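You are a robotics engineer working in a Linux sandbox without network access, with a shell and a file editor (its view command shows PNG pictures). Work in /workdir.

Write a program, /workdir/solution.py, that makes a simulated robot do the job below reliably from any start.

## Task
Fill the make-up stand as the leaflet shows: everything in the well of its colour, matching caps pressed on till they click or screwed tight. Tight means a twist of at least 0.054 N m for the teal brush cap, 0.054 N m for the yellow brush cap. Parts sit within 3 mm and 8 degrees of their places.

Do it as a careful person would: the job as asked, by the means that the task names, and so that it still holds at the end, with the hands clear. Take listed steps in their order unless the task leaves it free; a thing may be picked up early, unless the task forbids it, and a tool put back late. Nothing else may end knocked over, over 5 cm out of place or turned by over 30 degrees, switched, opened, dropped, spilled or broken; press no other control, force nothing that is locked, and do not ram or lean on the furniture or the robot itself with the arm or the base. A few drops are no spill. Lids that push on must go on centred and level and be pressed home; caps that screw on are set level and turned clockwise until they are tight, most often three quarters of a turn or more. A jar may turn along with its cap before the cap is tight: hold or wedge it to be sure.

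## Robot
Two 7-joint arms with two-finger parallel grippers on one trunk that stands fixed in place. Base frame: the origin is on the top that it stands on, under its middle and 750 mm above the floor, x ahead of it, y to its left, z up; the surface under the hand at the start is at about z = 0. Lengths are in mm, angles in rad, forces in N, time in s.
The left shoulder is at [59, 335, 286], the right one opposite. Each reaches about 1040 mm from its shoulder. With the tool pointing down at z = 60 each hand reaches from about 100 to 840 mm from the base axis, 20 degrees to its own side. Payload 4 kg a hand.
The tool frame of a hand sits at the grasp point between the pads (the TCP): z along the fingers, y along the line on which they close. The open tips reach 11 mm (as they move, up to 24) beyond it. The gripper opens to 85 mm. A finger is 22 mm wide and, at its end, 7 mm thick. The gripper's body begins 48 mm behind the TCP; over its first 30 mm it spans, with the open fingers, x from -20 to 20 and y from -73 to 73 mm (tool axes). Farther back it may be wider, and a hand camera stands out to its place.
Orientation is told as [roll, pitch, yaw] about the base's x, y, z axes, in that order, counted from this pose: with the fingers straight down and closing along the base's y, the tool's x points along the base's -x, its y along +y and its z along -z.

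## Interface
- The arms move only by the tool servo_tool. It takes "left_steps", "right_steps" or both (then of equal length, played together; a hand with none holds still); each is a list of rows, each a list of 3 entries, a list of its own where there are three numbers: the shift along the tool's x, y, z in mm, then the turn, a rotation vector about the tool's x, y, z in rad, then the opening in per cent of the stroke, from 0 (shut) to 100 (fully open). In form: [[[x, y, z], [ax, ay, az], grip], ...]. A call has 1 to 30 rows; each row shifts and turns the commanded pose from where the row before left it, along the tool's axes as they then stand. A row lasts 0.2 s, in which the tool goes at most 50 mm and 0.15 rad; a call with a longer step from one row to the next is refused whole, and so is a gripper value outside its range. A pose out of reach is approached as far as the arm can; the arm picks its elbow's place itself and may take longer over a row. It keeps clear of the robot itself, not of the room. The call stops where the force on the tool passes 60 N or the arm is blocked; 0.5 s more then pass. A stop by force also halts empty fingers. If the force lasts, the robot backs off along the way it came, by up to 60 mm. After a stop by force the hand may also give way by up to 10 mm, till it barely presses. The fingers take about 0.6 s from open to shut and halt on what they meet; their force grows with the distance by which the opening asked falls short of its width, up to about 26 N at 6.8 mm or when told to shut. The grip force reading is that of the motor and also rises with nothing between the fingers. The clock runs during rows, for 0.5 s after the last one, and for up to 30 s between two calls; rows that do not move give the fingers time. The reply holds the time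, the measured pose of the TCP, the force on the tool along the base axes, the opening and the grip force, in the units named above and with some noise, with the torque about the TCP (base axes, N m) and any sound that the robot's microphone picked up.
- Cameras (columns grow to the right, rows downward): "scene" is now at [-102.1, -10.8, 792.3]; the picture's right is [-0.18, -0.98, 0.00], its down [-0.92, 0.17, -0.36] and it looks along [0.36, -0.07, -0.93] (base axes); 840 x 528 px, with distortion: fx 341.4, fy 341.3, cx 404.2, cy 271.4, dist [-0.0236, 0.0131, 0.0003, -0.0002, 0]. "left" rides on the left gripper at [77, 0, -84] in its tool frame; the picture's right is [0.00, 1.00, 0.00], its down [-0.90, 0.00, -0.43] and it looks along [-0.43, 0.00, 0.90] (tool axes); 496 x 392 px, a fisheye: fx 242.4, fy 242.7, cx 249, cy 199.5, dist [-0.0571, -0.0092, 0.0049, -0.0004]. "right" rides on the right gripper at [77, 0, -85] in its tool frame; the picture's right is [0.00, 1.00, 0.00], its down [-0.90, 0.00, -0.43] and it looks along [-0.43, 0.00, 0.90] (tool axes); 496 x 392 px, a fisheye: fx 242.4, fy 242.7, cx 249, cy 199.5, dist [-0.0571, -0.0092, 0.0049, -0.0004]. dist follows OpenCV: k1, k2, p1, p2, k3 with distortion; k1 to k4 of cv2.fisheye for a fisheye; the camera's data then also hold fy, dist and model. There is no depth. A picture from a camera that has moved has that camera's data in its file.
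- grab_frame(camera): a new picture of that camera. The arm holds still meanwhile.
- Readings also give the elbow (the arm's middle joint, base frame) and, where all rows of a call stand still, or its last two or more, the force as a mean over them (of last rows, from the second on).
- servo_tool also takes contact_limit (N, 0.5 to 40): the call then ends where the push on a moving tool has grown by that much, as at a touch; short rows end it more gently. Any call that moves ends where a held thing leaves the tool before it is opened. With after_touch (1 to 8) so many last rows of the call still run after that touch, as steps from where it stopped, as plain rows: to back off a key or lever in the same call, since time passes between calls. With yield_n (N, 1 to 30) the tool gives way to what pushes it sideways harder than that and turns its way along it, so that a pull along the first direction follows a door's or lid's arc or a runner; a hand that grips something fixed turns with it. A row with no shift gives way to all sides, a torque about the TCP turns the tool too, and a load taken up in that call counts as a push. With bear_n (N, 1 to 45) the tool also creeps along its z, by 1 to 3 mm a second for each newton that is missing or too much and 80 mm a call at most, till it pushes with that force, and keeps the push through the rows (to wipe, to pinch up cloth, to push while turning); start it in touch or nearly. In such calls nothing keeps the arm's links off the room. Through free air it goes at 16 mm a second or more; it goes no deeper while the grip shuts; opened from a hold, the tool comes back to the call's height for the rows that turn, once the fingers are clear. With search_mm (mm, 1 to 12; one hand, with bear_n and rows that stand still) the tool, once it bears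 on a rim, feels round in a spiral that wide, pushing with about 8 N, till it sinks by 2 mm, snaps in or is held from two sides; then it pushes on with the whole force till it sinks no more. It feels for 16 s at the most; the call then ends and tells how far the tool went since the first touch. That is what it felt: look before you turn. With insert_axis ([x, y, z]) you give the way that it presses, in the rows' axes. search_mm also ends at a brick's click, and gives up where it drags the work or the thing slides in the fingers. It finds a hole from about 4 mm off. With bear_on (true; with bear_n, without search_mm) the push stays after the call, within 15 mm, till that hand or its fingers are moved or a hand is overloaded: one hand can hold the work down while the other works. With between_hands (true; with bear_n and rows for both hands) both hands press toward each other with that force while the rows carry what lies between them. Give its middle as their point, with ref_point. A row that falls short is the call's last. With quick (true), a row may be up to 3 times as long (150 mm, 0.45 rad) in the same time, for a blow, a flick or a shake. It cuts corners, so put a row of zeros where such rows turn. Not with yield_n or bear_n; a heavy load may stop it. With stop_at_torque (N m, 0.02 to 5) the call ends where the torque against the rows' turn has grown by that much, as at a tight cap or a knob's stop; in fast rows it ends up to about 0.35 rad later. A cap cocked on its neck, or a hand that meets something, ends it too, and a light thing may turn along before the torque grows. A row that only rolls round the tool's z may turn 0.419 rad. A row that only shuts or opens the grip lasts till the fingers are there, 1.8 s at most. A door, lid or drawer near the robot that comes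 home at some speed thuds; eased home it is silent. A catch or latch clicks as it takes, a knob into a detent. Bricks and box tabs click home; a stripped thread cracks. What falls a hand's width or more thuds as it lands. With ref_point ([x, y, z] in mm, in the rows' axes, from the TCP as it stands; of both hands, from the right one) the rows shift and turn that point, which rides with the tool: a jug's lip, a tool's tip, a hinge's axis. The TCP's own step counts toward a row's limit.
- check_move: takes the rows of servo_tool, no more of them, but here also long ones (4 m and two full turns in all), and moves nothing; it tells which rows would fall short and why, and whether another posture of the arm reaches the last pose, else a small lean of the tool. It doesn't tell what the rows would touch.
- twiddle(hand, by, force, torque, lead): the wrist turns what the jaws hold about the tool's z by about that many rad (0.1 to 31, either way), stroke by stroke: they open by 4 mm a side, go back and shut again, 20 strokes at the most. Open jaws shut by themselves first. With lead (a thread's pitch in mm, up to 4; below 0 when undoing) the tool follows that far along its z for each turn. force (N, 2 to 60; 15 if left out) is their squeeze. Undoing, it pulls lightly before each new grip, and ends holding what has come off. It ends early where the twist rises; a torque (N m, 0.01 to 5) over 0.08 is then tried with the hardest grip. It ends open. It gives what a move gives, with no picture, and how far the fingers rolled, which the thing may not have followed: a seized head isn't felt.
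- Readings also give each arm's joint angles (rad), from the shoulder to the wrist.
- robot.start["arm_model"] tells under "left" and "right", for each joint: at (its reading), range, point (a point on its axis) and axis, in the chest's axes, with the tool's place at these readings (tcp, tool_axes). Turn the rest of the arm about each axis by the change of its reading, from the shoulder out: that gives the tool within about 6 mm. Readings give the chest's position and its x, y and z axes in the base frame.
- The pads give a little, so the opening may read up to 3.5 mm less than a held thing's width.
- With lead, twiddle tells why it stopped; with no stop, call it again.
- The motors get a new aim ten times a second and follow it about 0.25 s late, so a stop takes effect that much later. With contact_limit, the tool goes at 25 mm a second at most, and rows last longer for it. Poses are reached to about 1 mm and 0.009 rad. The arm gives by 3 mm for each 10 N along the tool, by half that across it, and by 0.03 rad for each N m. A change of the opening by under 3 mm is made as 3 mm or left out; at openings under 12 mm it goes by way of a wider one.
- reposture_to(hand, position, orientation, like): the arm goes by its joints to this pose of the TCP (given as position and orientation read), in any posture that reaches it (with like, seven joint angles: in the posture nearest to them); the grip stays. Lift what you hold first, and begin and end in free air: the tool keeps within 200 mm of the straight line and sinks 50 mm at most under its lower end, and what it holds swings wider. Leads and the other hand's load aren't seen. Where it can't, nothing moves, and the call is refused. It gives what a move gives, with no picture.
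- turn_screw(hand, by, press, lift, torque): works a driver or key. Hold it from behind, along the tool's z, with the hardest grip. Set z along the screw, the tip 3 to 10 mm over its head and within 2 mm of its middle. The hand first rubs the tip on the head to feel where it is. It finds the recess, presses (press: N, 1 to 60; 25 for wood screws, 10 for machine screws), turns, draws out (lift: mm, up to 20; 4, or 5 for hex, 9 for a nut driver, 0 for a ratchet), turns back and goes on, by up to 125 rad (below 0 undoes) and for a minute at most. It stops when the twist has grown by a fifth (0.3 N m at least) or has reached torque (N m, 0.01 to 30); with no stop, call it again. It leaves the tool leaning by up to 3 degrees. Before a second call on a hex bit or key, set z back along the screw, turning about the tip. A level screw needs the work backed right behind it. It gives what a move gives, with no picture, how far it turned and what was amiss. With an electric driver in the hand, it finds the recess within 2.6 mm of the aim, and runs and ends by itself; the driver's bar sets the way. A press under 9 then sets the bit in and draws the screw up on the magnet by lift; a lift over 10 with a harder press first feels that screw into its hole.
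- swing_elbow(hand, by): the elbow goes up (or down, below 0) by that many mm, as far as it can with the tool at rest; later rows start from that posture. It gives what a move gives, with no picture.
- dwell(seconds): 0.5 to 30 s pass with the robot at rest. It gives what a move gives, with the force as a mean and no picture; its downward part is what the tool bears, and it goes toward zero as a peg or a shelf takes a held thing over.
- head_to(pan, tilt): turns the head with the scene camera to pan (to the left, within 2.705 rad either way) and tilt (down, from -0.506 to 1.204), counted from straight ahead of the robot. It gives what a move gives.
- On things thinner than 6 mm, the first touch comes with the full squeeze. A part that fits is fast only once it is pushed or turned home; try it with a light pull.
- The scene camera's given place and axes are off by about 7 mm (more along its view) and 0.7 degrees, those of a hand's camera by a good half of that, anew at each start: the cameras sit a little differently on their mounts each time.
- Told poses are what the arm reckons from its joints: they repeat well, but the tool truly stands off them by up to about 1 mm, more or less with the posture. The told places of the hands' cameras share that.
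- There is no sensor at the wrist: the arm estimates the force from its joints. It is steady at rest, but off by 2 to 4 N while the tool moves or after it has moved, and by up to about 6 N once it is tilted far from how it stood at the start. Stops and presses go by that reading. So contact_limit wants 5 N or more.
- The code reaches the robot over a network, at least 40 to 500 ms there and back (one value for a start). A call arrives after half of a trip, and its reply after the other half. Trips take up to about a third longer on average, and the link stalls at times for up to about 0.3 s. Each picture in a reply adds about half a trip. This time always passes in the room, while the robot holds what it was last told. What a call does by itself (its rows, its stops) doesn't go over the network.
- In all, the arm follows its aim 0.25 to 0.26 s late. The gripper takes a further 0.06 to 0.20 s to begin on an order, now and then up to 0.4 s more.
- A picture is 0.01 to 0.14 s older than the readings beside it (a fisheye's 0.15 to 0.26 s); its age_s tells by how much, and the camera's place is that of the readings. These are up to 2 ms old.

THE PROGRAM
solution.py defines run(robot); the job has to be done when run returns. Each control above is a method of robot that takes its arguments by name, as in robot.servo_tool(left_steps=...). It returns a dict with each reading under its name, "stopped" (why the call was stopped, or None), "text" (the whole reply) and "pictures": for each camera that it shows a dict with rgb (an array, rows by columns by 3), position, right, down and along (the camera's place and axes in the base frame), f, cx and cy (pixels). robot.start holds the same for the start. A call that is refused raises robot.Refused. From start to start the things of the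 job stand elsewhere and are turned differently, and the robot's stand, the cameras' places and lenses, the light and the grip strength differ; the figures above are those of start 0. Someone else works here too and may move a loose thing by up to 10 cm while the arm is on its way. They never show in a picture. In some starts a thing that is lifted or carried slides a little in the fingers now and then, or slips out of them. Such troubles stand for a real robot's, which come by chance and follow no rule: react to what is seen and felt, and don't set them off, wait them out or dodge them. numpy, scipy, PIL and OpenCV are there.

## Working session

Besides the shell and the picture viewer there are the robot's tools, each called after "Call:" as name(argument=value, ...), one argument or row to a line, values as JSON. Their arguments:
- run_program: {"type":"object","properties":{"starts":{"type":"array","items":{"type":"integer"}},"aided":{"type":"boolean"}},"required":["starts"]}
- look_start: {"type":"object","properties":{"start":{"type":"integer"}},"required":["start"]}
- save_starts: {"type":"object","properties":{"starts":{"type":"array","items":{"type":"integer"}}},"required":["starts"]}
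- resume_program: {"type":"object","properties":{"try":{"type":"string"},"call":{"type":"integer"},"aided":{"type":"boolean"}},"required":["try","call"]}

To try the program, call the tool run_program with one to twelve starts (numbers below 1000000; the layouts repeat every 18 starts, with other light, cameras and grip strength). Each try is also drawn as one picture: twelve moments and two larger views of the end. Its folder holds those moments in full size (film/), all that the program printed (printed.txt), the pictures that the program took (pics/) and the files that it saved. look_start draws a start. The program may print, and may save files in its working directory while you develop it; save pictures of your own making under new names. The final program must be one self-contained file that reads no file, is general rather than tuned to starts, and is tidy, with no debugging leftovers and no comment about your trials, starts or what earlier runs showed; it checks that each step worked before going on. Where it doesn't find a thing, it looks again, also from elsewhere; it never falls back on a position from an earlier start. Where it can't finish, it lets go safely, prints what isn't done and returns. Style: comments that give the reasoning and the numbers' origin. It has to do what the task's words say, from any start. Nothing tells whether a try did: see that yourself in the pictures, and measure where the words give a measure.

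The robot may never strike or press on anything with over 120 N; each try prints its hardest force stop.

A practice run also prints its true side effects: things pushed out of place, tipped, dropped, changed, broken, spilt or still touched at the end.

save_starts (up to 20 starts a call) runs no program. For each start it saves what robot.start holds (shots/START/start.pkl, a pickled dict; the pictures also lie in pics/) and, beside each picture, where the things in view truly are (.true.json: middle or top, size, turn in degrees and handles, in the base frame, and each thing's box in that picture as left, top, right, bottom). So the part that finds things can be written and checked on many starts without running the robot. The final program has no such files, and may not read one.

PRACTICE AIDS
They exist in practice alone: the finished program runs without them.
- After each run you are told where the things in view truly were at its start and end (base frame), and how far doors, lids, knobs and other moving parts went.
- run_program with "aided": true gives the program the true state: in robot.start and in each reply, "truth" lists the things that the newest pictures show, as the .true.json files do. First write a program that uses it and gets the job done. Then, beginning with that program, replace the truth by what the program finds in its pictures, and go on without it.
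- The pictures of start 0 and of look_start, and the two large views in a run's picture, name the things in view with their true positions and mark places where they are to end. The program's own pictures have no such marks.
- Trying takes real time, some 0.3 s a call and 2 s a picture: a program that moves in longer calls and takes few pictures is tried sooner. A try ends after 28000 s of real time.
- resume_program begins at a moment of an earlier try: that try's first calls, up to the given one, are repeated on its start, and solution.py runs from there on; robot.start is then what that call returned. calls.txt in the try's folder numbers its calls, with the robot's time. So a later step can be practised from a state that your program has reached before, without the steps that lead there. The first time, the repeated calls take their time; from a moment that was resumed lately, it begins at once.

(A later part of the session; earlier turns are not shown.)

Call:
run_program(
  starts=[112,113,114,115,116,117],
)

```text
start 112: the program ran to its end; ended at 1349 s after 476 calls; force stops 0; side effects: none; picture: runs/029_start112/film.png
truly, at the start (base frame, mm): make-up stand middle [281.0, 5.0, 15.0], turned 150.0 degrees; pink lipstick middle [272.0, 201.0, 44.0], turned 153.0 degrees; red lipstick middle [285.0, 387.0, 9.0], turned 1.0 degrees; purple lipstick middle [395.0, 293.0, 44.0], turned -173.0 degrees; orange lipstick middle [159.0, 284.0, 9.0], turned -86.0 degrees; teal nail polish middle [350.0, 373.0, 14.0], turned -142.0 degrees; yellow nail polish middle [242.0, 246.0, 33.0], turned 85.0 degrees; blue blusher brush middle [385.0, 210.0, 65.0], turned 90.0 degrees; pink lipstick cap middle [442.0, -350.0, 10.0], turned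 -91.0 degrees; red lipstick cap middle [381.0, -300.0, 30.0], turned 85.0 degrees; purple lipstick cap middle [443.0, -280.0, 10.0], turned -101.0 degrees; orange lipstick cap middle [390.0, -216.0, 30.0], turned 33.0 degrees; teal brush cap middle [221.0, -332.0, 18.0], turned -114.0 degrees; yellow brush cap middle [344.0, -171.0, 18.0], turned -55.0 degrees; make-up stand leaflet middle [525.0, -6.0, 133.0], turned -91.0 degrees; make-up stand fittings board middle [310.0, -260.0, 17.0], turned -90.0 degrees
truly, at the end (base frame, mm): make-up stand middle [287.0, 1.0, 15.0], turned 152.0 degrees; pink lipstick middle [363.0, -16.0, 50.0], turned 98.0 degrees; red lipstick middle [320.0, 8.0, 50.0], turned 67.0 degrees; purple lipstick middle [275.0, 32.0, 50.0], turned -169.0 degrees; orange lipstick middle [232.0, 56.0, 50.0], turned -37.0 degrees; teal nail polish middle [319.0, -56.0, 39.0], turned -28.0 degrees; yellow nail polish middle [221.0, -2.0, 39.0], turned 62.0 degrees; blue blusher brush middle [267.0, -35.0, 71.0], turned 51.0 degrees; pink lipstick cap middle [363.0, -16.0, 72.0], turned -44.0 degrees; red lipstick cap middle [320.0, 8.0, 72.0], turned 78.0 degrees; purple lipstick cap middle [275.0, 32.0, 72.0], turned 29.0 degrees; orange lipstick cap middle [232.0, 56.0, 72.0], turned 35.0 degrees; teal brush cap middle [319.0, -56.0, 60.0], turned -163.0 degrees; yellow brush cap middle [221.0, -2.0, 60.0], turned 5.0 degrees; make-up stand fittings board middle [309.0, -260.0, 17.0], turned -90.0 degrees; make-up stand leaflet middle [525.0, -6.0, 133.0], turned -91.0 degrees
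truly, parts that move: trolley castor turns from 0 (shut) to 360 (open) degrees: -0 at the start, -0 to -0 on the way, -0 at the end; trolley wheel turns from 0 (shut) to 360 (open) degrees: -0 at the start, -0 to -0 on the way, -0 at the end; top white drawer unit drawer slides from 0 (shut) to 475 (open) mm: 0 at the start, 0 to 0 on the way, 0 at the end
nail polish: the yellow nail polish may have been moved
nail polish: the yellow nail polish may have been moved
red lipstick: the stand has been moved
lipstick: the stand may have been moved
lipstick cap: the pink lipstick cap points the other way
The stand is filled.

start 113: the program ran to its end; ended at 1109 s after 385 calls; force stops 0; side effects: none; picture: runs/029_start113/film.png
truly, at the start (base frame, mm): make-up stand middle [235.0, 63.0, 15.0], turned -92.0 degrees; pink lipstick middle [152.0, 210.0, 44.0], turned 72.0 degrees; red lipstick middle [223.0, 321.0, 44.0], turned 152.0 degrees; purple lipstick middle [212.0, 439.0, 9.0], turned -177.0 degrees; orange lipstick middle [173.0, 385.0, 44.0], turned -104.0 degrees; teal nail polish middle [303.0, 316.0, 33.0], turned 100.0 degrees; yellow nail polish middle [300.0, 429.0, 14.0], turned 73.0 degrees; blue blusher brush middle [335.0, 260.0, 65.0], turned 90.0 degrees; pink lipstick cap middle [177.0, -262.0, 30.0], turned 90.0 degrees; red lipstick cap middle [124.0, -152.0, 10.0], turned 91.0 degrees; purple lipstick cap middle [272.0, -143.0, 30.0], turned -15.0 degrees; orange lipstick cap middle [250.0, -218.0, 30.0], turned -142.0 degrees; teal brush cap middle [77.0, -204.0, 10.0], turned -96.0 degrees; yellow brush cap middle [247.0, -289.0, 18.0], turned -63.0 degrees; make-up stand leaflet middle [485.0, 53.0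, 133.0], turned -90.0 degrees; lint roller middle [290.0, 770.0, 26.0], turned -6.0 degrees
truly, at the end (base frame, mm): make-up stand middle [235.0, 63.0, 15.0], turned -92.0 degrees; pink lipstick middle [215.0, 139.0, 50.0], turned 18.0 degrees; red lipstick middle [214.0, 89.0, 50.0], turned 74.0 degrees; purple lipstick middle [211.0, 38.0, 50.0], turned -154.0 degrees; orange lipstick middle [210.0, -11.0, 50.0], turned -163.0 degrees; teal nail polish middle [271.0, 117.0, 39.0], turned 86.0 degrees; yellow nail polish middle [268.0, 5.0, 39.0], turned 89.0 degrees; blue blusher brush middle [276.0, 62.0, 71.0], turned 130.0 degrees; pink lipstick cap middle [215.0, 139.0, 72.0], turned 109.0 degrees; red lipstick cap middle [214.0, 89.0, 72.0], turned 129.0 degrees; purple lipstick cap middle [211.0, 38.0, 72.0], turned -22.0 degrees; orange lipstick cap middle [210.0, -11.0, 72.0], turned -164.0 degrees; teal brush cap middle [271.0, 117.0, 60.0], turned 48.0 degrees; yellow brush cap middle [268.0, 5.0, 60.0], turned -106.0 degrees; dark brown hand towel middle [438.0, -501.0, 13.0], its own corners [[521.0, -634.0, 3.0], [236.0, -534.0, 4.0], [286.0, -584.0, 4.0], [499.0, -659.0, 9.0]], 27% lying open; make-up stand fittings board middle [260.0, -210.0, 17.0], turned -90.0 degrees
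truly, parts that move: trolley castor turns from 0 (shut) to 360 (open) degrees: 0 at the start, 0 to 0 on the way, 0 at the end; trolley wheel turns from 0 (shut) to 360 (open) degrees: 0 at the start, 0 to 0 on the way, 0 at the end
brush cap: the pink lipstick cap may have been moved
lipstick cap: the right arm has no free way to [  73. -153.  169.]
The stand is filled.

start 114: the program ran to its end; ended at 1288 s after 412 calls; force stops 0; side effects: none; picture: runs/029_start114/film.png
truly, at the start (base frame, mm): make-up stand middle [261.0, -14.0, 15.0], turned 13.0 degrees; pink lipstick middle [414.0, 339.0, 44.0], turned 138.0 degrees; red lipstick middle [346.0, 271.0, 44.0], turned -138.0 degrees; purple lipstick middle [343.0, 335.0, 44.0], turned 3.0 degrees; orange lipstick middle [228.0, 336.0, 44.0], turned -87.0 degrees; teal nail polish middle [267.0, 223.0, 33.0], turned 115.0 degrees; yellow nail polish middle [286.0, 384.0, 14.0], turned 172.0 degrees; blue blusher brush middle [385.0, 210.0, 65.0], turned 90.0 degrees; pink lipstick cap middle [358.0, -248.0, 30.0], turned -172.0 degrees; red lipstick cap middle [304.0, -134.0, 10.0], turned -175.0 degrees; purple lipstick cap middle [412.0, -283.0, 30.0], turned 22.0 degrees; orange lipstick cap middle [315.0, -252.0, 30.0], turned -121.0 degrees; teal brush cap middle [384.0, -387.0, 12.0], turned -3.0 degrees; yellow brush cap middle [262.0, -294.0, 18.0], turned 126.0 degrees; make-up stand leaflet middle [545.0, 10.0, 133.0], turned -91.0 degrees; make-up stand fittings board middle [310.0, -260.0, 17.0], turned -90.0 degrees
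truly, at the end (base frame, mm): make-up stand middle [261.0, -14.0, 15.0], turned 13.0 degrees; pink lipstick middle [193.0, -53.0, 50.0], turned 141.0 degrees; red lipstick middle [242.0, -41.0, 50.0], turned -138.0 degrees; purple lipstick middle [291.0, -30.0, 50.0], turned 47.0 degrees; orange lipstick middle [339.0, -19.0, 50.0], turned -90.0 degrees; teal nail polish middle [199.0, 6.0, 39.0], turned 102.0 degrees; yellow nail polish middle [308.0, 32.0, 39.0], turned -168.0 degrees; blue blusher brush middle [252.0, 27.0, 71.0], turned 78.0 degrees; pink lipstick cap middle [193.0, -53.0, 72.0], turned 176.0 degrees; red lipstick cap middle [242.0, -41.0, 72.0], turned 163.0 degrees; purple lipstick cap middle [291.0, -30.0, 72.0], turned 27.0 degrees; orange lipstick cap middle [339.0, -19.0, 72.0], turned -113.0 degrees; teal brush cap middle [199.0, 6.0, 60.0], turned -134.0 degrees; yellow brush cap middle [308.0, 32.0, 60.0], turned -156.0 degrees; make-up stand fittings board middle [310.0, -260.0, 17.0], turned -90.0 degrees; dark brown hand towel middle [488.0, -551.0, 13.0], its own corners [[571.0, -684.0, 3.0], [286.0, -584.0, 4.0], [336.0, -633.0, 4.0], [550.0, -709.0, 9.0]], 27% lying open
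truly, parts that move: trolley castor turns from 0 (shut) to 360 (open) degrees: 0 at the start, 0 to 0 on the way, 0 at the end; trolley wheel turns from 0 (shut) to 360 (open) degrees: 0 at the start, 0 to 0 on the way, 0 at the end; top white drawer unit drawer slides from 0 (shut) to 475 (open) mm: 0 at the start, 0 to 0 on the way, 0 at the end
teal nail polish: the left arm stopped: stopped in row 6 (left hand): the held thing left the tool; the commanded pose is now the measured one
nail polish: the teal nail polish is out of the hand
teal nail polish: the left arm stopped: stopped in row 7 (left hand): the held thing left the tool; the commanded pose is now the measured one
nail polish: the teal nail polish is out of the hand
The stand is filled.

start 115: the program ran to its end; ended at 1072 s after 358 calls; force stops 0; side effects: none; picture: runs/029_start115/film.png
truly, at the start (base frame, mm): make-up stand middle [288.0, 6.0, 15.0], turned -87.0 degrees; pink lipstick middle [357.0, 256.0, 44.0], turned 45.0 degrees; red lipstick middle [164.0, 324.0, 9.0], turned -90.0 degrees; purple lipstick middle [370.0, 332.0, 44.0], turned 88.0 degrees; orange lipstick middle [265.0, 252.0, 44.0], turned 126.0 degrees; teal nail polish middle [204.0, 234.0, 33.0], turned 77.0 degrees; yellow nail polish middle [332.0, 199.0, 33.0], turned -107.0 degrees; blue blusher brush middle [385.0, 210.0, 65.0], turned 90.0 degrees; pink lipstick cap middle [329.0, -356.0, 30.0], turned 107.0 degrees; red lipstick cap middle [409.0, -322.0, 30.0], turned 86.0 degrees; purple lipstick cap middle [328.0, -136.0, 10.0], turned -4.0 degrees; orange lipstick cap middle [366.0, -318.0, 30.0], turned 103.0 degrees; teal brush cap middle [234.0, -237.0, 18.0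], turned 138.0 degrees; yellow brush cap middle [221.0, -170.0, 18.0], turned 59.0 degrees; make-up stand leaflet middle [556.0, -18.0, 133.0], turned -82.0 degrees; make-up stand fittings board middle [310.0, -260.0, 17.0], turned -90.0 degrees
truly, at the end (base frame, mm): make-up stand middle [287.0, 6.0, 15.0], turned -87.0 degrees; pink lipstick middle [261.0, 80.0, 50.0], turned 42.0 degrees; red lipstick middle [264.0, 31.0, 50.0], turned -175.0 degrees; purple lipstick middle [267.0, -20.0, 50.0], turned 93.0 degrees; orange lipstick middle [268.0, -70.0, 50.0], turned 120.0 degrees; teal nail polish middle [319.0, 63.0, 39.0], turned 92.0 degrees; yellow nail polish middle [324.0, -48.0, 39.0], turned -88.0 degrees; blue blusher brush middle [329.0, 8.0, 71.0], turned 174.0 degrees; pink lipstick cap middle [261.0, 80.0, 72.0], turned 100.0 degrees; red lipstick cap middle [264.0, 31.0, 72.0], turned 87.0 degrees; purple lipstick cap middle [267.0, -20.0, 72.0], turned 4.0 degrees; orange lipstick cap middle [268.0, -70.0, 72.0], turned 105.0 degrees; teal brush cap middle [319.0, 63.0, 60.0], turned -178.0 degrees; yellow brush cap middle [324.0, -48.0, 60.0], turned 23.0 degrees; make-up stand leaflet middle [556.0, -18.0, 133.0], turned -82.0 degrees; make-up stand fittings board middle [310.0, -260.0, 17.0], turned -90.0 degrees
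truly, parts that move: trolley castor turns from 0 (shut) to 360 (open) degrees: 0 at the start, 0 to 0 on the way, 0 at the end; top white drawer unit drawer slides from 0 (shut) to 475 (open) mm: 0 at the start, 0 to 0 on the way, 0 at the end; trolley wheel turns from 0 (shut) to 360 (open) degrees: 0 at the start, 0 to 0 on the way, 0 at the end
lipstick cap: the purple lipstick cap points the other way
lipstick cap: the purple lipstick cap points the other way
lipstick cap: the purple lipstick cap points the other way
The stand is filled.

start 116: the program ran to its end; ended at 917 s after 326 calls; force stops 0; side effects: none; picture: runs/029_start116/film.png
truly, at the start (base frame, mm): make-up stand middle [281.0, 87.0, 15.0], turned -179.0 degrees; pink lipstick middle [287.0, 217.0, 44.0], turned 14.0 degrees; red lipstick middle [335.0, 255.0, 44.0], turned 89.0 degrees; purple lipstick middle [280.0, 281.0, 44.0], turned 63.0 degrees; orange lipstick middle [204.0, 217.0, 44.0], turned -42.0 degrees; teal nail polish middle [206.0, 336.0, 33.0], turned -135.0 degrees; yellow nail polish middle [391.0, 321.0, 33.0], turned 28.0 degrees; blue blusher brush middle [385.0, 260.0, 65.0], turned 90.0 degrees; pink lipstick cap middle [293.0, -277.0, 30.0], turned 135.0 degrees; red lipstick cap middle [395.0, -260.0, 30.0], turned 76.0 degrees; purple lipstick cap middle [205.0, -291.0, 30.0], turned -159.0 degrees; orange lipstick cap middle [219.0, -166.0, 30.0], turned 53.0 degrees; teal brush cap middle [357.0, -114.0, 18.0], turned 75.0 degrees; yellow brush cap middle [192.0, -217.0, 16.0], turned -98.0 degrees; make-up stand leaflet middle [547.0, 58.0, 133.0], turned -95.0 degrees; make-up stand fittings board middle [310.0, -210.0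, 17.0], turned -90.0 degrees
truly, at the end (base frame, mm): make-up stand middle [281.0, 87.0, 15.0], turned -179.0 degrees; pink lipstick middle [356.0, 111.0, 50.0], turned 6.0 degrees; red lipstick middle [306.0, 110.0, 50.0], turned 91.0 degrees; purple lipstick middle [255.0, 109.0, 50.0], turned 67.0 degrees; orange lipstick middle [207.0, 108.0, 50.0], turned -30.0 degrees; teal nail polish middle [338.0, 54.0, 39.0], turned 179.0 degrees; yellow nail polish middle [226.0, 52.0, 39.0], turned -1.0 degrees; blue blusher brush middle [282.0, 46.0, 71.0], turned 70.0 degrees; pink lipstick cap middle [356.0, 111.0, 72.0], turned 142.0 degrees; red lipstick cap middle [306.0, 110.0, 72.0], turned 68.0 degrees; purple lipstick cap middle [255.0, 109.0, 72.0], turned -149.0 degrees; orange lipstick cap middle [207.0, 108.0, 72.0], turned 55.0 degrees; teal brush cap middle [338.0, 54.0, 60.0], turned 56.0 degrees; yellow brush cap middle [226.0, 52.0, 60.0], turned 22.0 degrees; dark brown hand towel middle [488.0, -501.0, 13.0], its own corners [[571.0, -634.0, 3.0], [286.0, -534.0, 4.0], [336.0, -584.0, 4.0], [549.0, -659.0, 9.0]], 27% lying open; make-up stand fittings board middle [310.0, -210.0, 17.0], turned -90.0 degrees
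truly, parts that move: trolley castor turns from 0 (shut) to 360 (open) degrees: 0 at the start, 0 to 0 on the way, 0 at the end; trolley wheel turns from 0 (shut) to 360 (open) degrees: 0 at the start, 0 to 0 on the way, 0 at the end; top white drawer unit drawer slides from 0 (shut) to 475 (open) mm: 0 at the start, 0 to 0 on the way, 0 at the end
brush cap: the yellow brush cap may have been moved
The stand is filled.

start 117: the program ran to its end; ended at 1057 s after 387 calls; force stops 0; side effects: none; picture: runs/029_start117/film.png
truly, at the start (base frame, mm): make-up stand middle [267.0, 1.0, 15.0], turned -74.0 degrees; pink lipstick middle [378.0, 162.0, 44.0], turned 96.0 degrees; red lipstick middle [271.0, 198.0, 44.0], turned -61.0 degrees; purple lipstick middle [386.0, 258.0, 44.0], turned 104.0 degrees; orange lipstick middle [315.0, 162.0, 44.0], turned 134.0 degrees; teal nail polish middle [379.0, 315.0, 33.0], turned 48.0 degrees; yellow nail polish middle [203.0, 238.0, 33.0], turned 121.0 degrees; blue blusher brush middle [385.0, 210.0, 65.0], turned 90.0 degrees; pink lipstick cap middle [343.0, -163.0, 30.0], turned -155.0 degrees; red lipstick cap middle [303.0, -258.0, 30.0], turned -42.0 degrees; purple lipstick cap middle [261.0, -346.0, 30.0], turned -170.0 degrees; orange lipstick cap middle [172.0, -199.0, 10.0], turned -87.0 degrees; teal brush cap middle [172.0, -269.0, 10.0], turned 179.0 degrees; yellow brush cap middle [392.0, -243.0, 18.0], turned -127.0 degrees; make-up stand leaflet middle [547.0, -64.0, 133.0], turned -96.0 degrees; toy panda middle [690.0, 285.0, 50.0], turned -90.0 degrees
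truly, at the end (base frame, mm): make-up stand middle [267.0, 1.0, 15.0], turned -74.0 degrees; pink lipstick middle [226.0, 68.0, 50.0], turned 95.0 degrees; red lipstick middle [239.0, 19.0, 50.0], turned -56.0 degrees; purple lipstick middle [253.0, -28.0, 50.0], turned 103.0 degrees; orange lipstick middle [265.0, -77.0, 50.0], turned 121.0 degrees; teal nail polish middle [283.0, 65.0, 39.0], turned 16.0 degrees; yellow nail polish middle [314.0, -44.0, 39.0], turned 103.0 degrees; blue blusher brush middle [306.0, 13.0, 71.0], turned 155.0 degrees; pink lipstick cap middle [226.0, 68.0, 72.0], turned -164.0 degrees; red lipstick cap middle [239.0, 19.0, 72.0], turned -27.0 degrees; purple lipstick cap middle [253.0, -28.0, 72.0], turned -177.0 degrees; orange lipstick cap middle [265.0, -77.0, 72.0], turned -167.0 degrees; teal brush cap middle [283.0, 65.0, 60.0], turned -38.0 degrees; yellow brush cap middle [314.0, -44.0, 60.0], turned -147.0 degrees; make-up stand leaflet middle [547.0, -64.0, 133.0], turned -96.0 degrees; make-up stand fittings board middle [310.0, -260.0, 17.0], turned -90.0 degrees
truly, parts that move: trolley castor turns from 0 (shut) to 360 (open) degrees: 0 at the start, 0 to 0 on the way, 0 at the end; trolley wheel turns from 0 (shut) to 360 (open) degrees: 0 at the start, 0 to 0 on the way, 0 at the end; top white drawer unit drawer slides from 0 (shut) to 475 (open) mm: 0 at the start, 0 to 0 on the way, 0 at the end
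orange lipstick cap: the orange lipstick cap doesn't go in
lipstick cap: the orange lipstick cap is not quite where it seemed
The stand is filled.
```

View /workdir/runs/029_start114/film.png

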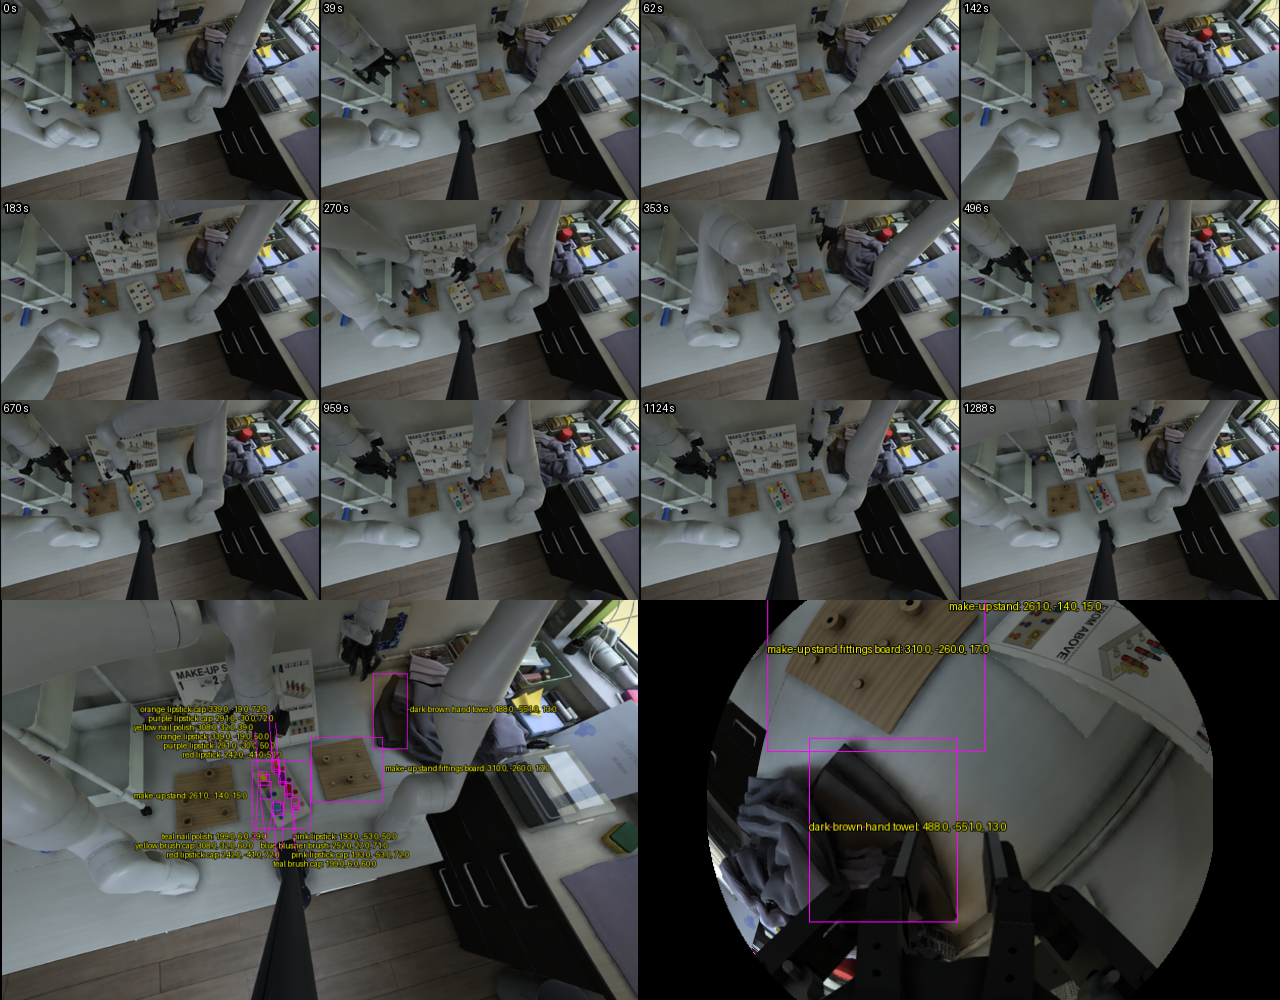

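```bash
cd /workdir; for d in runs/028_* runs/029_*; do echo "$d snap=$(grep -ci 'snap\|click' $d/calls.txt) torque=$(grep -ci 'rose to' $d/calls.txt) thud=$(grep -ci 'thud' $d/calls.txt) crack=$(grep -ci crack $d/calls.txt) left=$(grep -ci 'left the tool' $d/calls.txt)"; done; echo; grep -i 'twiddle' runs/029_start114/calls.txt | cut -c1-500; grep -i 'left the tool\|thud' runs/029_start114/calls.txt | cut -c1-600; head -5 runs/029_start114/calls.txt | cut -c1-400
```

```text
runs/028_start100 snap=0 torque=0 thud=0 crack=0 left=0
runs/028_start101 snap=0 torque=0 thud=0 crack=0 left=0
runs/028_start102 snap=0 torque=0 thud=0 crack=0 left=0
runs/028_start103 snap=0 torque=0 thud=0 crack=0 left=0
runs/028_start104 snap=0 torque=0 thud=0 crack=0 left=0
runs/028_start105 snap=0 torque=0 thud=0 crack=0 left=0
runs/028_start106 snap=0 torque=0 thud=0 crack=0 left=0
runs/028_start107 snap=0 torque=0 thud=0 crack=0 left=0
runs/028_start108 snap=0 torque=0 thud=0 crack=0 left=0
runs/028_start109 snap=0 torque=0 thud=0 crack=0 left=0
runs/028_start110 snap=0 torque=0 thud=0 crack=0 left=0
runs/028_start111 snap=0 torque=0 thud=0 crack=0 left=0
runs/029_start112 snap=0 torque=0 thud=0 crack=0 left=0
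runs/029_start113 snap=0 torque=0 thud=0 crack=0 left=0
runs/029_start114 snap=0 torque=0 thud=0 crack=0 left=0
runs/029_start115 snap=0 torque=0 thud=0 crack=0 left=0
runs/029_start116 snap=0 torque=0 thud=0 crack=0 left=0
runs/029_start117 snap=0 torque=0 thud=0 crack=0 left=0

177 569.3 s twiddle
178 580.6 s twiddle
214 734.4 s twiddle
215 746.1 s twiddle
1 3.8 s servo_tool
2 6.7 s servo_tool
3 7.1 s grab_frame
4 11.9 s servo_tool
5 12.3 s grab_frame
```

```bash
cd /workdir; grep -n -i 'snap\|click\|rose to\|twiddle\|TIGHT\|is filled\|Not done' solution.py | cut -c1-170; ls runs/029_start114/pics | tail -6; ls runs/029_start112/pics | tail -6; ls runs/029_start117/pics | tail -6
```

```text
1:"""Fills the make-up stand in the leaflet's order: nail polishes, their brush caps screwed tight, lipsticks, their
2:caps pressed on till they click, and the blusher brush.
1134:        self.clicked = False    # whether a snap has been heard since this was last reset
1177:            self.clicked |= "snap" in text
1219:    def twiddle(self, by, torque, **thread):
1221:        reply = self.order(self.robot.twiddle, hand=self.hand, by=by, force=15, torque=torque, **thread)
1224:        return float(rolled[1]) if rolled else 0.0, "rose to the torque" in reply["text"]
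2206:        """Turn a part that lies too tight to be gripped between the fingers, or move it with their shut tips."""
2320:        arm.way_back, arm.clicked = [arm.aim[:3, 3]], False
2349:        """Press straight down from a touch till a cap clicks; tell whether it did. The arm gives 0.4 mm a newton."""
2352:            if not arm.clicked:
2355:        return arm.clicked
2368:        """Press a lipstick cap that didn't click in the grip with the shut fingertips."""
2373:        on_top, arm.clicked = shifted(arm.aim, -22 * EZ), False
2380:    def screw_tight(self, part):
2386:            rolled, tight = arm.twiddle(14, TWIST, lead=2.6)
2391:            if tight and part.turned < 7:       # too early: it sits askew, so back it off
2392:                part.turned -= arm.twiddle(-2, TWIST)[0]
2393:            elif tight and rolled < 0.5:        # a fresh grip can't turn it either
2397:            elif not tight and part.turned > 27:        # the thread hasn't taken: it is lifted off and set on anew
2443:                (self.screw_tight if part.kind == "brush cap" else self.press_home)(part)
2504:    print("Not done: " + ", ".join(left_over) if left_over else "The stand is filled.")
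458_left.json
458_left.png
460_left.json
460_left.png
462_left.json
462_left.png
520_left.json
520_left.png
522_left.json
522_left.png
524_left.json
524_left.png
427_left.json
427_left.png
429_left.json
429_left.png
431_left.json
431_left.png
```

```bash
cd /workdir; for d in runs/028_* runs/029_*; do echo "== $d"; cat $d/printed.txt | cut -c1-200; done; grep -n 'open(\|truth\|imwrite\|np.save\|pickle\|np.load' solution.py
```

```text
== runs/028_start100
lipstick cap: the red lipstick cap points the other way
The stand is filled.
== runs/028_start101
lipstick: the fingers shut to 0.0 mm, not on the orange lipstick
The stand is filled.
== runs/028_start102
purple lipstick: the stand may have been moved
red lipstick: the left arm stopped: stopped in row 8 (left hand): the held thing left the tool; the commanded pose is now the measured one
lipstick: the red lipstick is out of the hand
The stand is filled.
== runs/028_start103
The stand is filled.
== runs/028_start104
yellow brush cap: the red lipstick cap may have been moved
The stand is filled.
== runs/028_start105
teal nail polish: the teal nail polish has slid far in the grip
lipstick: the pink lipstick cap may have been moved
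The stand is filled.
== runs/028_start106
lipstick: the pink lipstick is not quite where it seemed
pink lipstick: the hand can't put the pink lipstick there as it holds it
lipstick: the purple lipstick may have been moved
purple lipstick: the purple lipstick has slid far in the grip
pink lipstick: the stand may have been moved
lipstick: the stand may have been moved
The stand is filled.
== runs/028_start107
purple lipstick: the left arm stopped: stopped in row 6 (left hand): the held thing left the tool; the commanded pose is now the measured one
lipstick: the purple lipstick is out of the hand
purple lipstick: the stand may have been moved
The stand is filled.
== runs/028_start108
The stand is filled.
== runs/028_start109
lipstick: the stand may have been moved
The stand is filled.
== runs/028_start110
blue blusher brush: the stand may have been moved
The stand is filled.
== runs/028_start111
nail polish: the stand may have been moved
The stand is filled.
== runs/029_start112
nail polish: the yellow nail polish may have been moved
nail polish: the yellow nail polish may have been moved
red lipstick: the stand has been moved
lipstick: the stand may have been moved
lipstick cap: the pink lipstick cap points the other way
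The stand is filled.
== runs/029_start113
brush cap: the pink lipstick cap may have been moved
lipstick cap: the right arm has no free way to [  73. -153.  169.]
The stand is filled.
== runs/029_start114
teal nail polish: the left arm stopped: stopped in row 6 (left hand): the held thing left the tool; the commanded pose is now the measured one
nail polish: the teal nail polish is out of the hand
teal nail polish: the left arm stopped: stopped in row 7 (left hand): the held thing left the tool; the commanded pose is now the measured one
nail polish: the teal nail polish is out of the hand
The stand is filled.
== runs/029_start115
lipstick cap: the purple lipstick cap points the other way
lipstick cap: the purple lipstick cap points the other way
lipstick cap: the purple lipstick cap points the other way
The stand is filled.
== runs/029_start116
brush cap: the yellow brush cap may have been moved
The stand is filled.
== runs/029_start117
orange lipstick cap: the orange lipstick cap doesn't go in
lipstick cap: the orange lipstick cap is not quite where it seemed
The stand is filled.
```

```bash
cd /workdir; sed -n 2345,2504p solution.py; grep -n '^TWIST' solution.py
python3 - <<'E'
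import glob
from PIL import Image
ims=[]
for s in range(112,118):
    p=sorted(glob.glob(f'runs/029_start{s}/pics/*_left.png')+glob.glob(f'runs/029_start{s}/pics/*_right.png'))[-1]
    ims.append(Image.open(p).convert('RGB'))
W,H=ims[0].size
m=Image.new('RGB',(W*3,H*2))
for i,im in enumerate(ims): m.paste(im,((i%3)*W,(i//3)*H))
m.save('tmp/end_029.png')
E
```

```text
    # ---- making caps fast -------------------------------------------------------------------

    def press(self, arm):
        """Press straight down from a touch till a cap clicks; tell whether it did. The arm gives 0.4 mm a newton."""
        start = arm.aim
        for limit in (13, 22):      # it takes about 10 N, and no push fit takes over 24
            if not arm.clicked:
                arm.feel(shifted(start, -12 * EZ), limit=limit, step=1.5)
        arm.move(arm.tool, speed=0.1)
        return arm.clicked

    def top_hold(self, part, tips):
        """A Hold from straight above with the fingertips at this height on a part in the stand."""
        grip = Grip(0.0, pose(TOOL_DOWN, (tips + finger_tip(2 * part.radius)) * EZ))
        site = self.planner.site(part, part.frame)
        site.openings.insert(0, (2 * part.radius + 30, 0))      # a cap that isn't seated leans by up to 13 mm
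        for arm in self.arms[::-1]:     # the right elbow has more room to wander while the wrist rolls
            if found := site.find_hold(arm, grip):
                return found[1]
        raise Hitch(f"no hand gets at the {part.name} from above")

    def press_home(self, part):
        """Press a lipstick cap that didn't click in the grip with the shut fingertips."""
        hold = self.top_hold(part, part.high[2] + 22)
        arm = hold.arm
        self.approach(part, hold)
        arm.grip(0.0)
        on_top, arm.clicked = shifted(arm.aim, -22 * EZ), False
        if TOUCHED not in arm.feel(shifted(on_top, -7 * EZ), limit=TOUCH, step=1):      # the bare stick ends 8 mm lower
            self.scene.lose(part)
            raise Hitch(f"the {part.name} has come off")
        if self.press(arm) or arm.tool[2, 3] < on_top[2, 3] + 1:
            self.scene.done.add(part)

    def screw_tight(self, part):
        """Turn a brush cap down. Its thread takes two turns of 2.6 mm; the square well holds the bottle."""
        hold = self.top_hold(part, 14)
        arm = hold.arm
        self.approach(part, hold)
        for _ in range(4):
            rolled, tight = arm.twiddle(14, TWIST, lead=2.6)
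            part.turned += rolled
            if arm.width < 3:
                self.scene.lose(part)
                raise Hitch(f"the {part.name} has come off")
            if tight and part.turned < 7:       # too early: it sits askew, so back it off
                part.turned -= arm.twiddle(-2, TWIST)[0]
            elif tight and rolled < 0.5:        # a fresh grip can't turn it either
                self.scene.place(part, shifted(self.scene.goal(part), -5 * EZ))
                self.scene.done.add(part)
                break
            elif not tight and part.turned > 27:        # the thread hasn't taken: it is lifted off and set on anew
                del self.scene.placed[part]
                break
        arm.grip(hold.opening)

    # ---- the whole --------------------------------------------------------------------------

    def deliver(self, arm, part, spot):
        """Bring the held part to a spot or (None) to its place. After a hitch it is laid down to be taken anew."""
        scene, to_stand = self.scene, spot is None
        for _ in range(7):
            try:
                arm.withdraw()
                if arm.width < 3:
                    break
                self.eyes.catch_up()
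                if to_stand and scene.host(part) in (None, *scene.placed):
                    self.insert(arm, part)
                else:
                    self.lay_down(arm, part, spot)
                return
            except Hitch as hitch:
                if arm.held is None:
                    raise
                print(f"{part.name}: {hitch}")
                if to_stand and not isinstance(hitch, Moved):
                    to_stand = False
                    if arm.way_back:        # it happened down at the stand, where something may be amiss
                        self.eyes.doubted.add(scene.stand)
                with suppress(Hitch):
                    arm.play([], still=2)       # time for empty fingers to shut
        else:       # no spot was reached: set it down gently where the hand is
            arm.way_back = [arm.aim[:3, 3]]
            with suppress(Hitch):
                arm.feel(shifted(arm.aim, -arm.aim[2, 3] * EZ), limit=TOUCH)
        part.last_seen = arm.tool[:3, 3]
        arm.hold(None, None)
        arm.grip(2 * part.radius + 12)
        raise Moved(f"the {part.name} is out of the hand")

    def advance(self, parts, tries):
        """Make one move toward finishing these parts."""
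        scene = self.scene
        for part in parts:
            if part in scene.placed:
                tries[part] += 1
                (self.screw_tight if part.kind == "brush cap" else self.press_home)(part)
                return
        # Lying parts go in aslant, which is easier while the stand is emptier.
        move = self.planner.next_move(sorted(parts, key=lambda p: (tries[p] // 4, p.frame[2, 2] > 0.99, -tries[p])))
        if move is None:
            tries.update(parts * 4)
            self.planner.shunned.clear()
            for part in parts:
                scene.lose(part)
            raise Hitch("no hand gets at the " + " or the ".join(part.name for part in parts))
        part, (hold, spot, shove) = move
        tries[part if part in parts else parts[0]] += 1
        try:
            (self.shove if shove else self.take)(part, hold)
        except Hitch as hitch:
            if not isinstance(hitch, Moved):
                self.planner.shunned += [hold.empty[0]] * (3 if isinstance(hitch, NoWay) else 1)
            raise
        if not shove:
            self.deliver(hold.arm, part, spot)

    def do_step(self, kind):
        """Finish all parts of one kind, as far as that can be done."""
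        scene, tries = self.scene, Counter()
        for _ in range(5 * TRIES):
            try:
                for arm in self.arms:
                    arm.withdraw()
                self.eyes.catch_up()
                parts = [part for part in scene.others(*scene.done) if part.kind == kind and tries[part] < TRIES
                         and scene.host(part) in (None, *scene.done)]
                if not parts:
                    return
                self.advance(parts, tries)
            except Hitch as hitch:
                print(f"{kind}: {hitch}")

    def run(self):
        """Take the leaflet's steps, look the stand over, and put right what is amiss."""
        self.eyes.survey()
        for _ in range(3):
            for kind in STEPS:
                self.do_step(kind)
            with suppress(Hitch):
                self.eyes.review(self.scene.stand.middle())
            if len(self.scene.done) == len(self.scene.parts):
                break
        for arm in self.arms:
            with suppress(Hitch):
                arm.withdraw()
                if self.eyes.near_stand(arm.aim[:3, 3]) and arm.aim[2, 3] < CLEAR:
                    arm.travel([pose(arm.aim[:3, :3], (*arm.aim[:2, 3], CLEAR))])


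def run(robot):
    job = Job(robot)
    try:
        job.run()
    except Hitch as hitch:
        print(f"Stopped: {hitch}")
    left_over = [part.name for part in job.scene.parts if part not in job.scene.done]
    print("Not done: " + ", ".join(left_over) if left_over else "The stand is filled.")
2141:TWIST = 0.1             # N m for the brush caps: nearly twice the 0.054 asked, as the reading is rough
```

View /workdir/tmp/end_029.png

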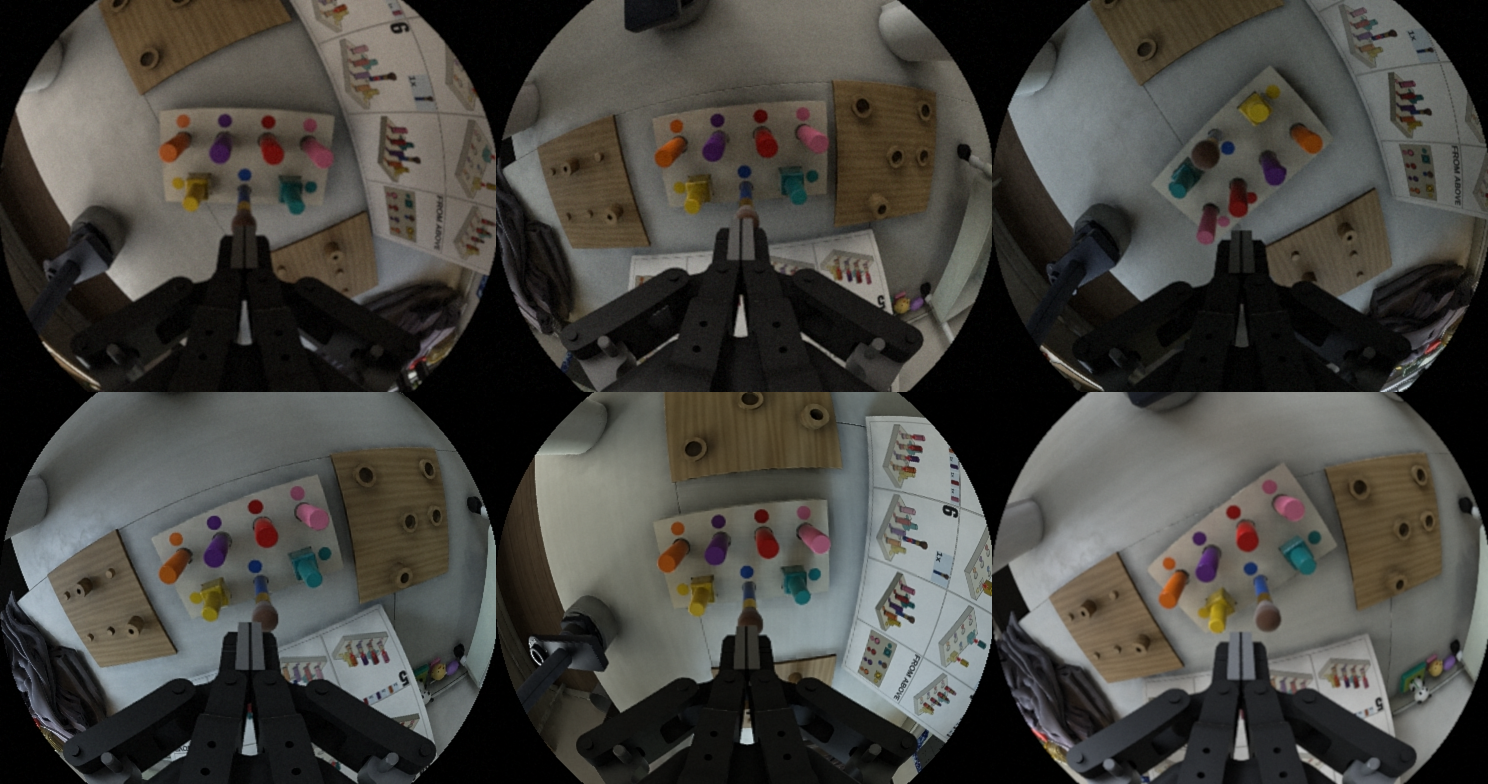

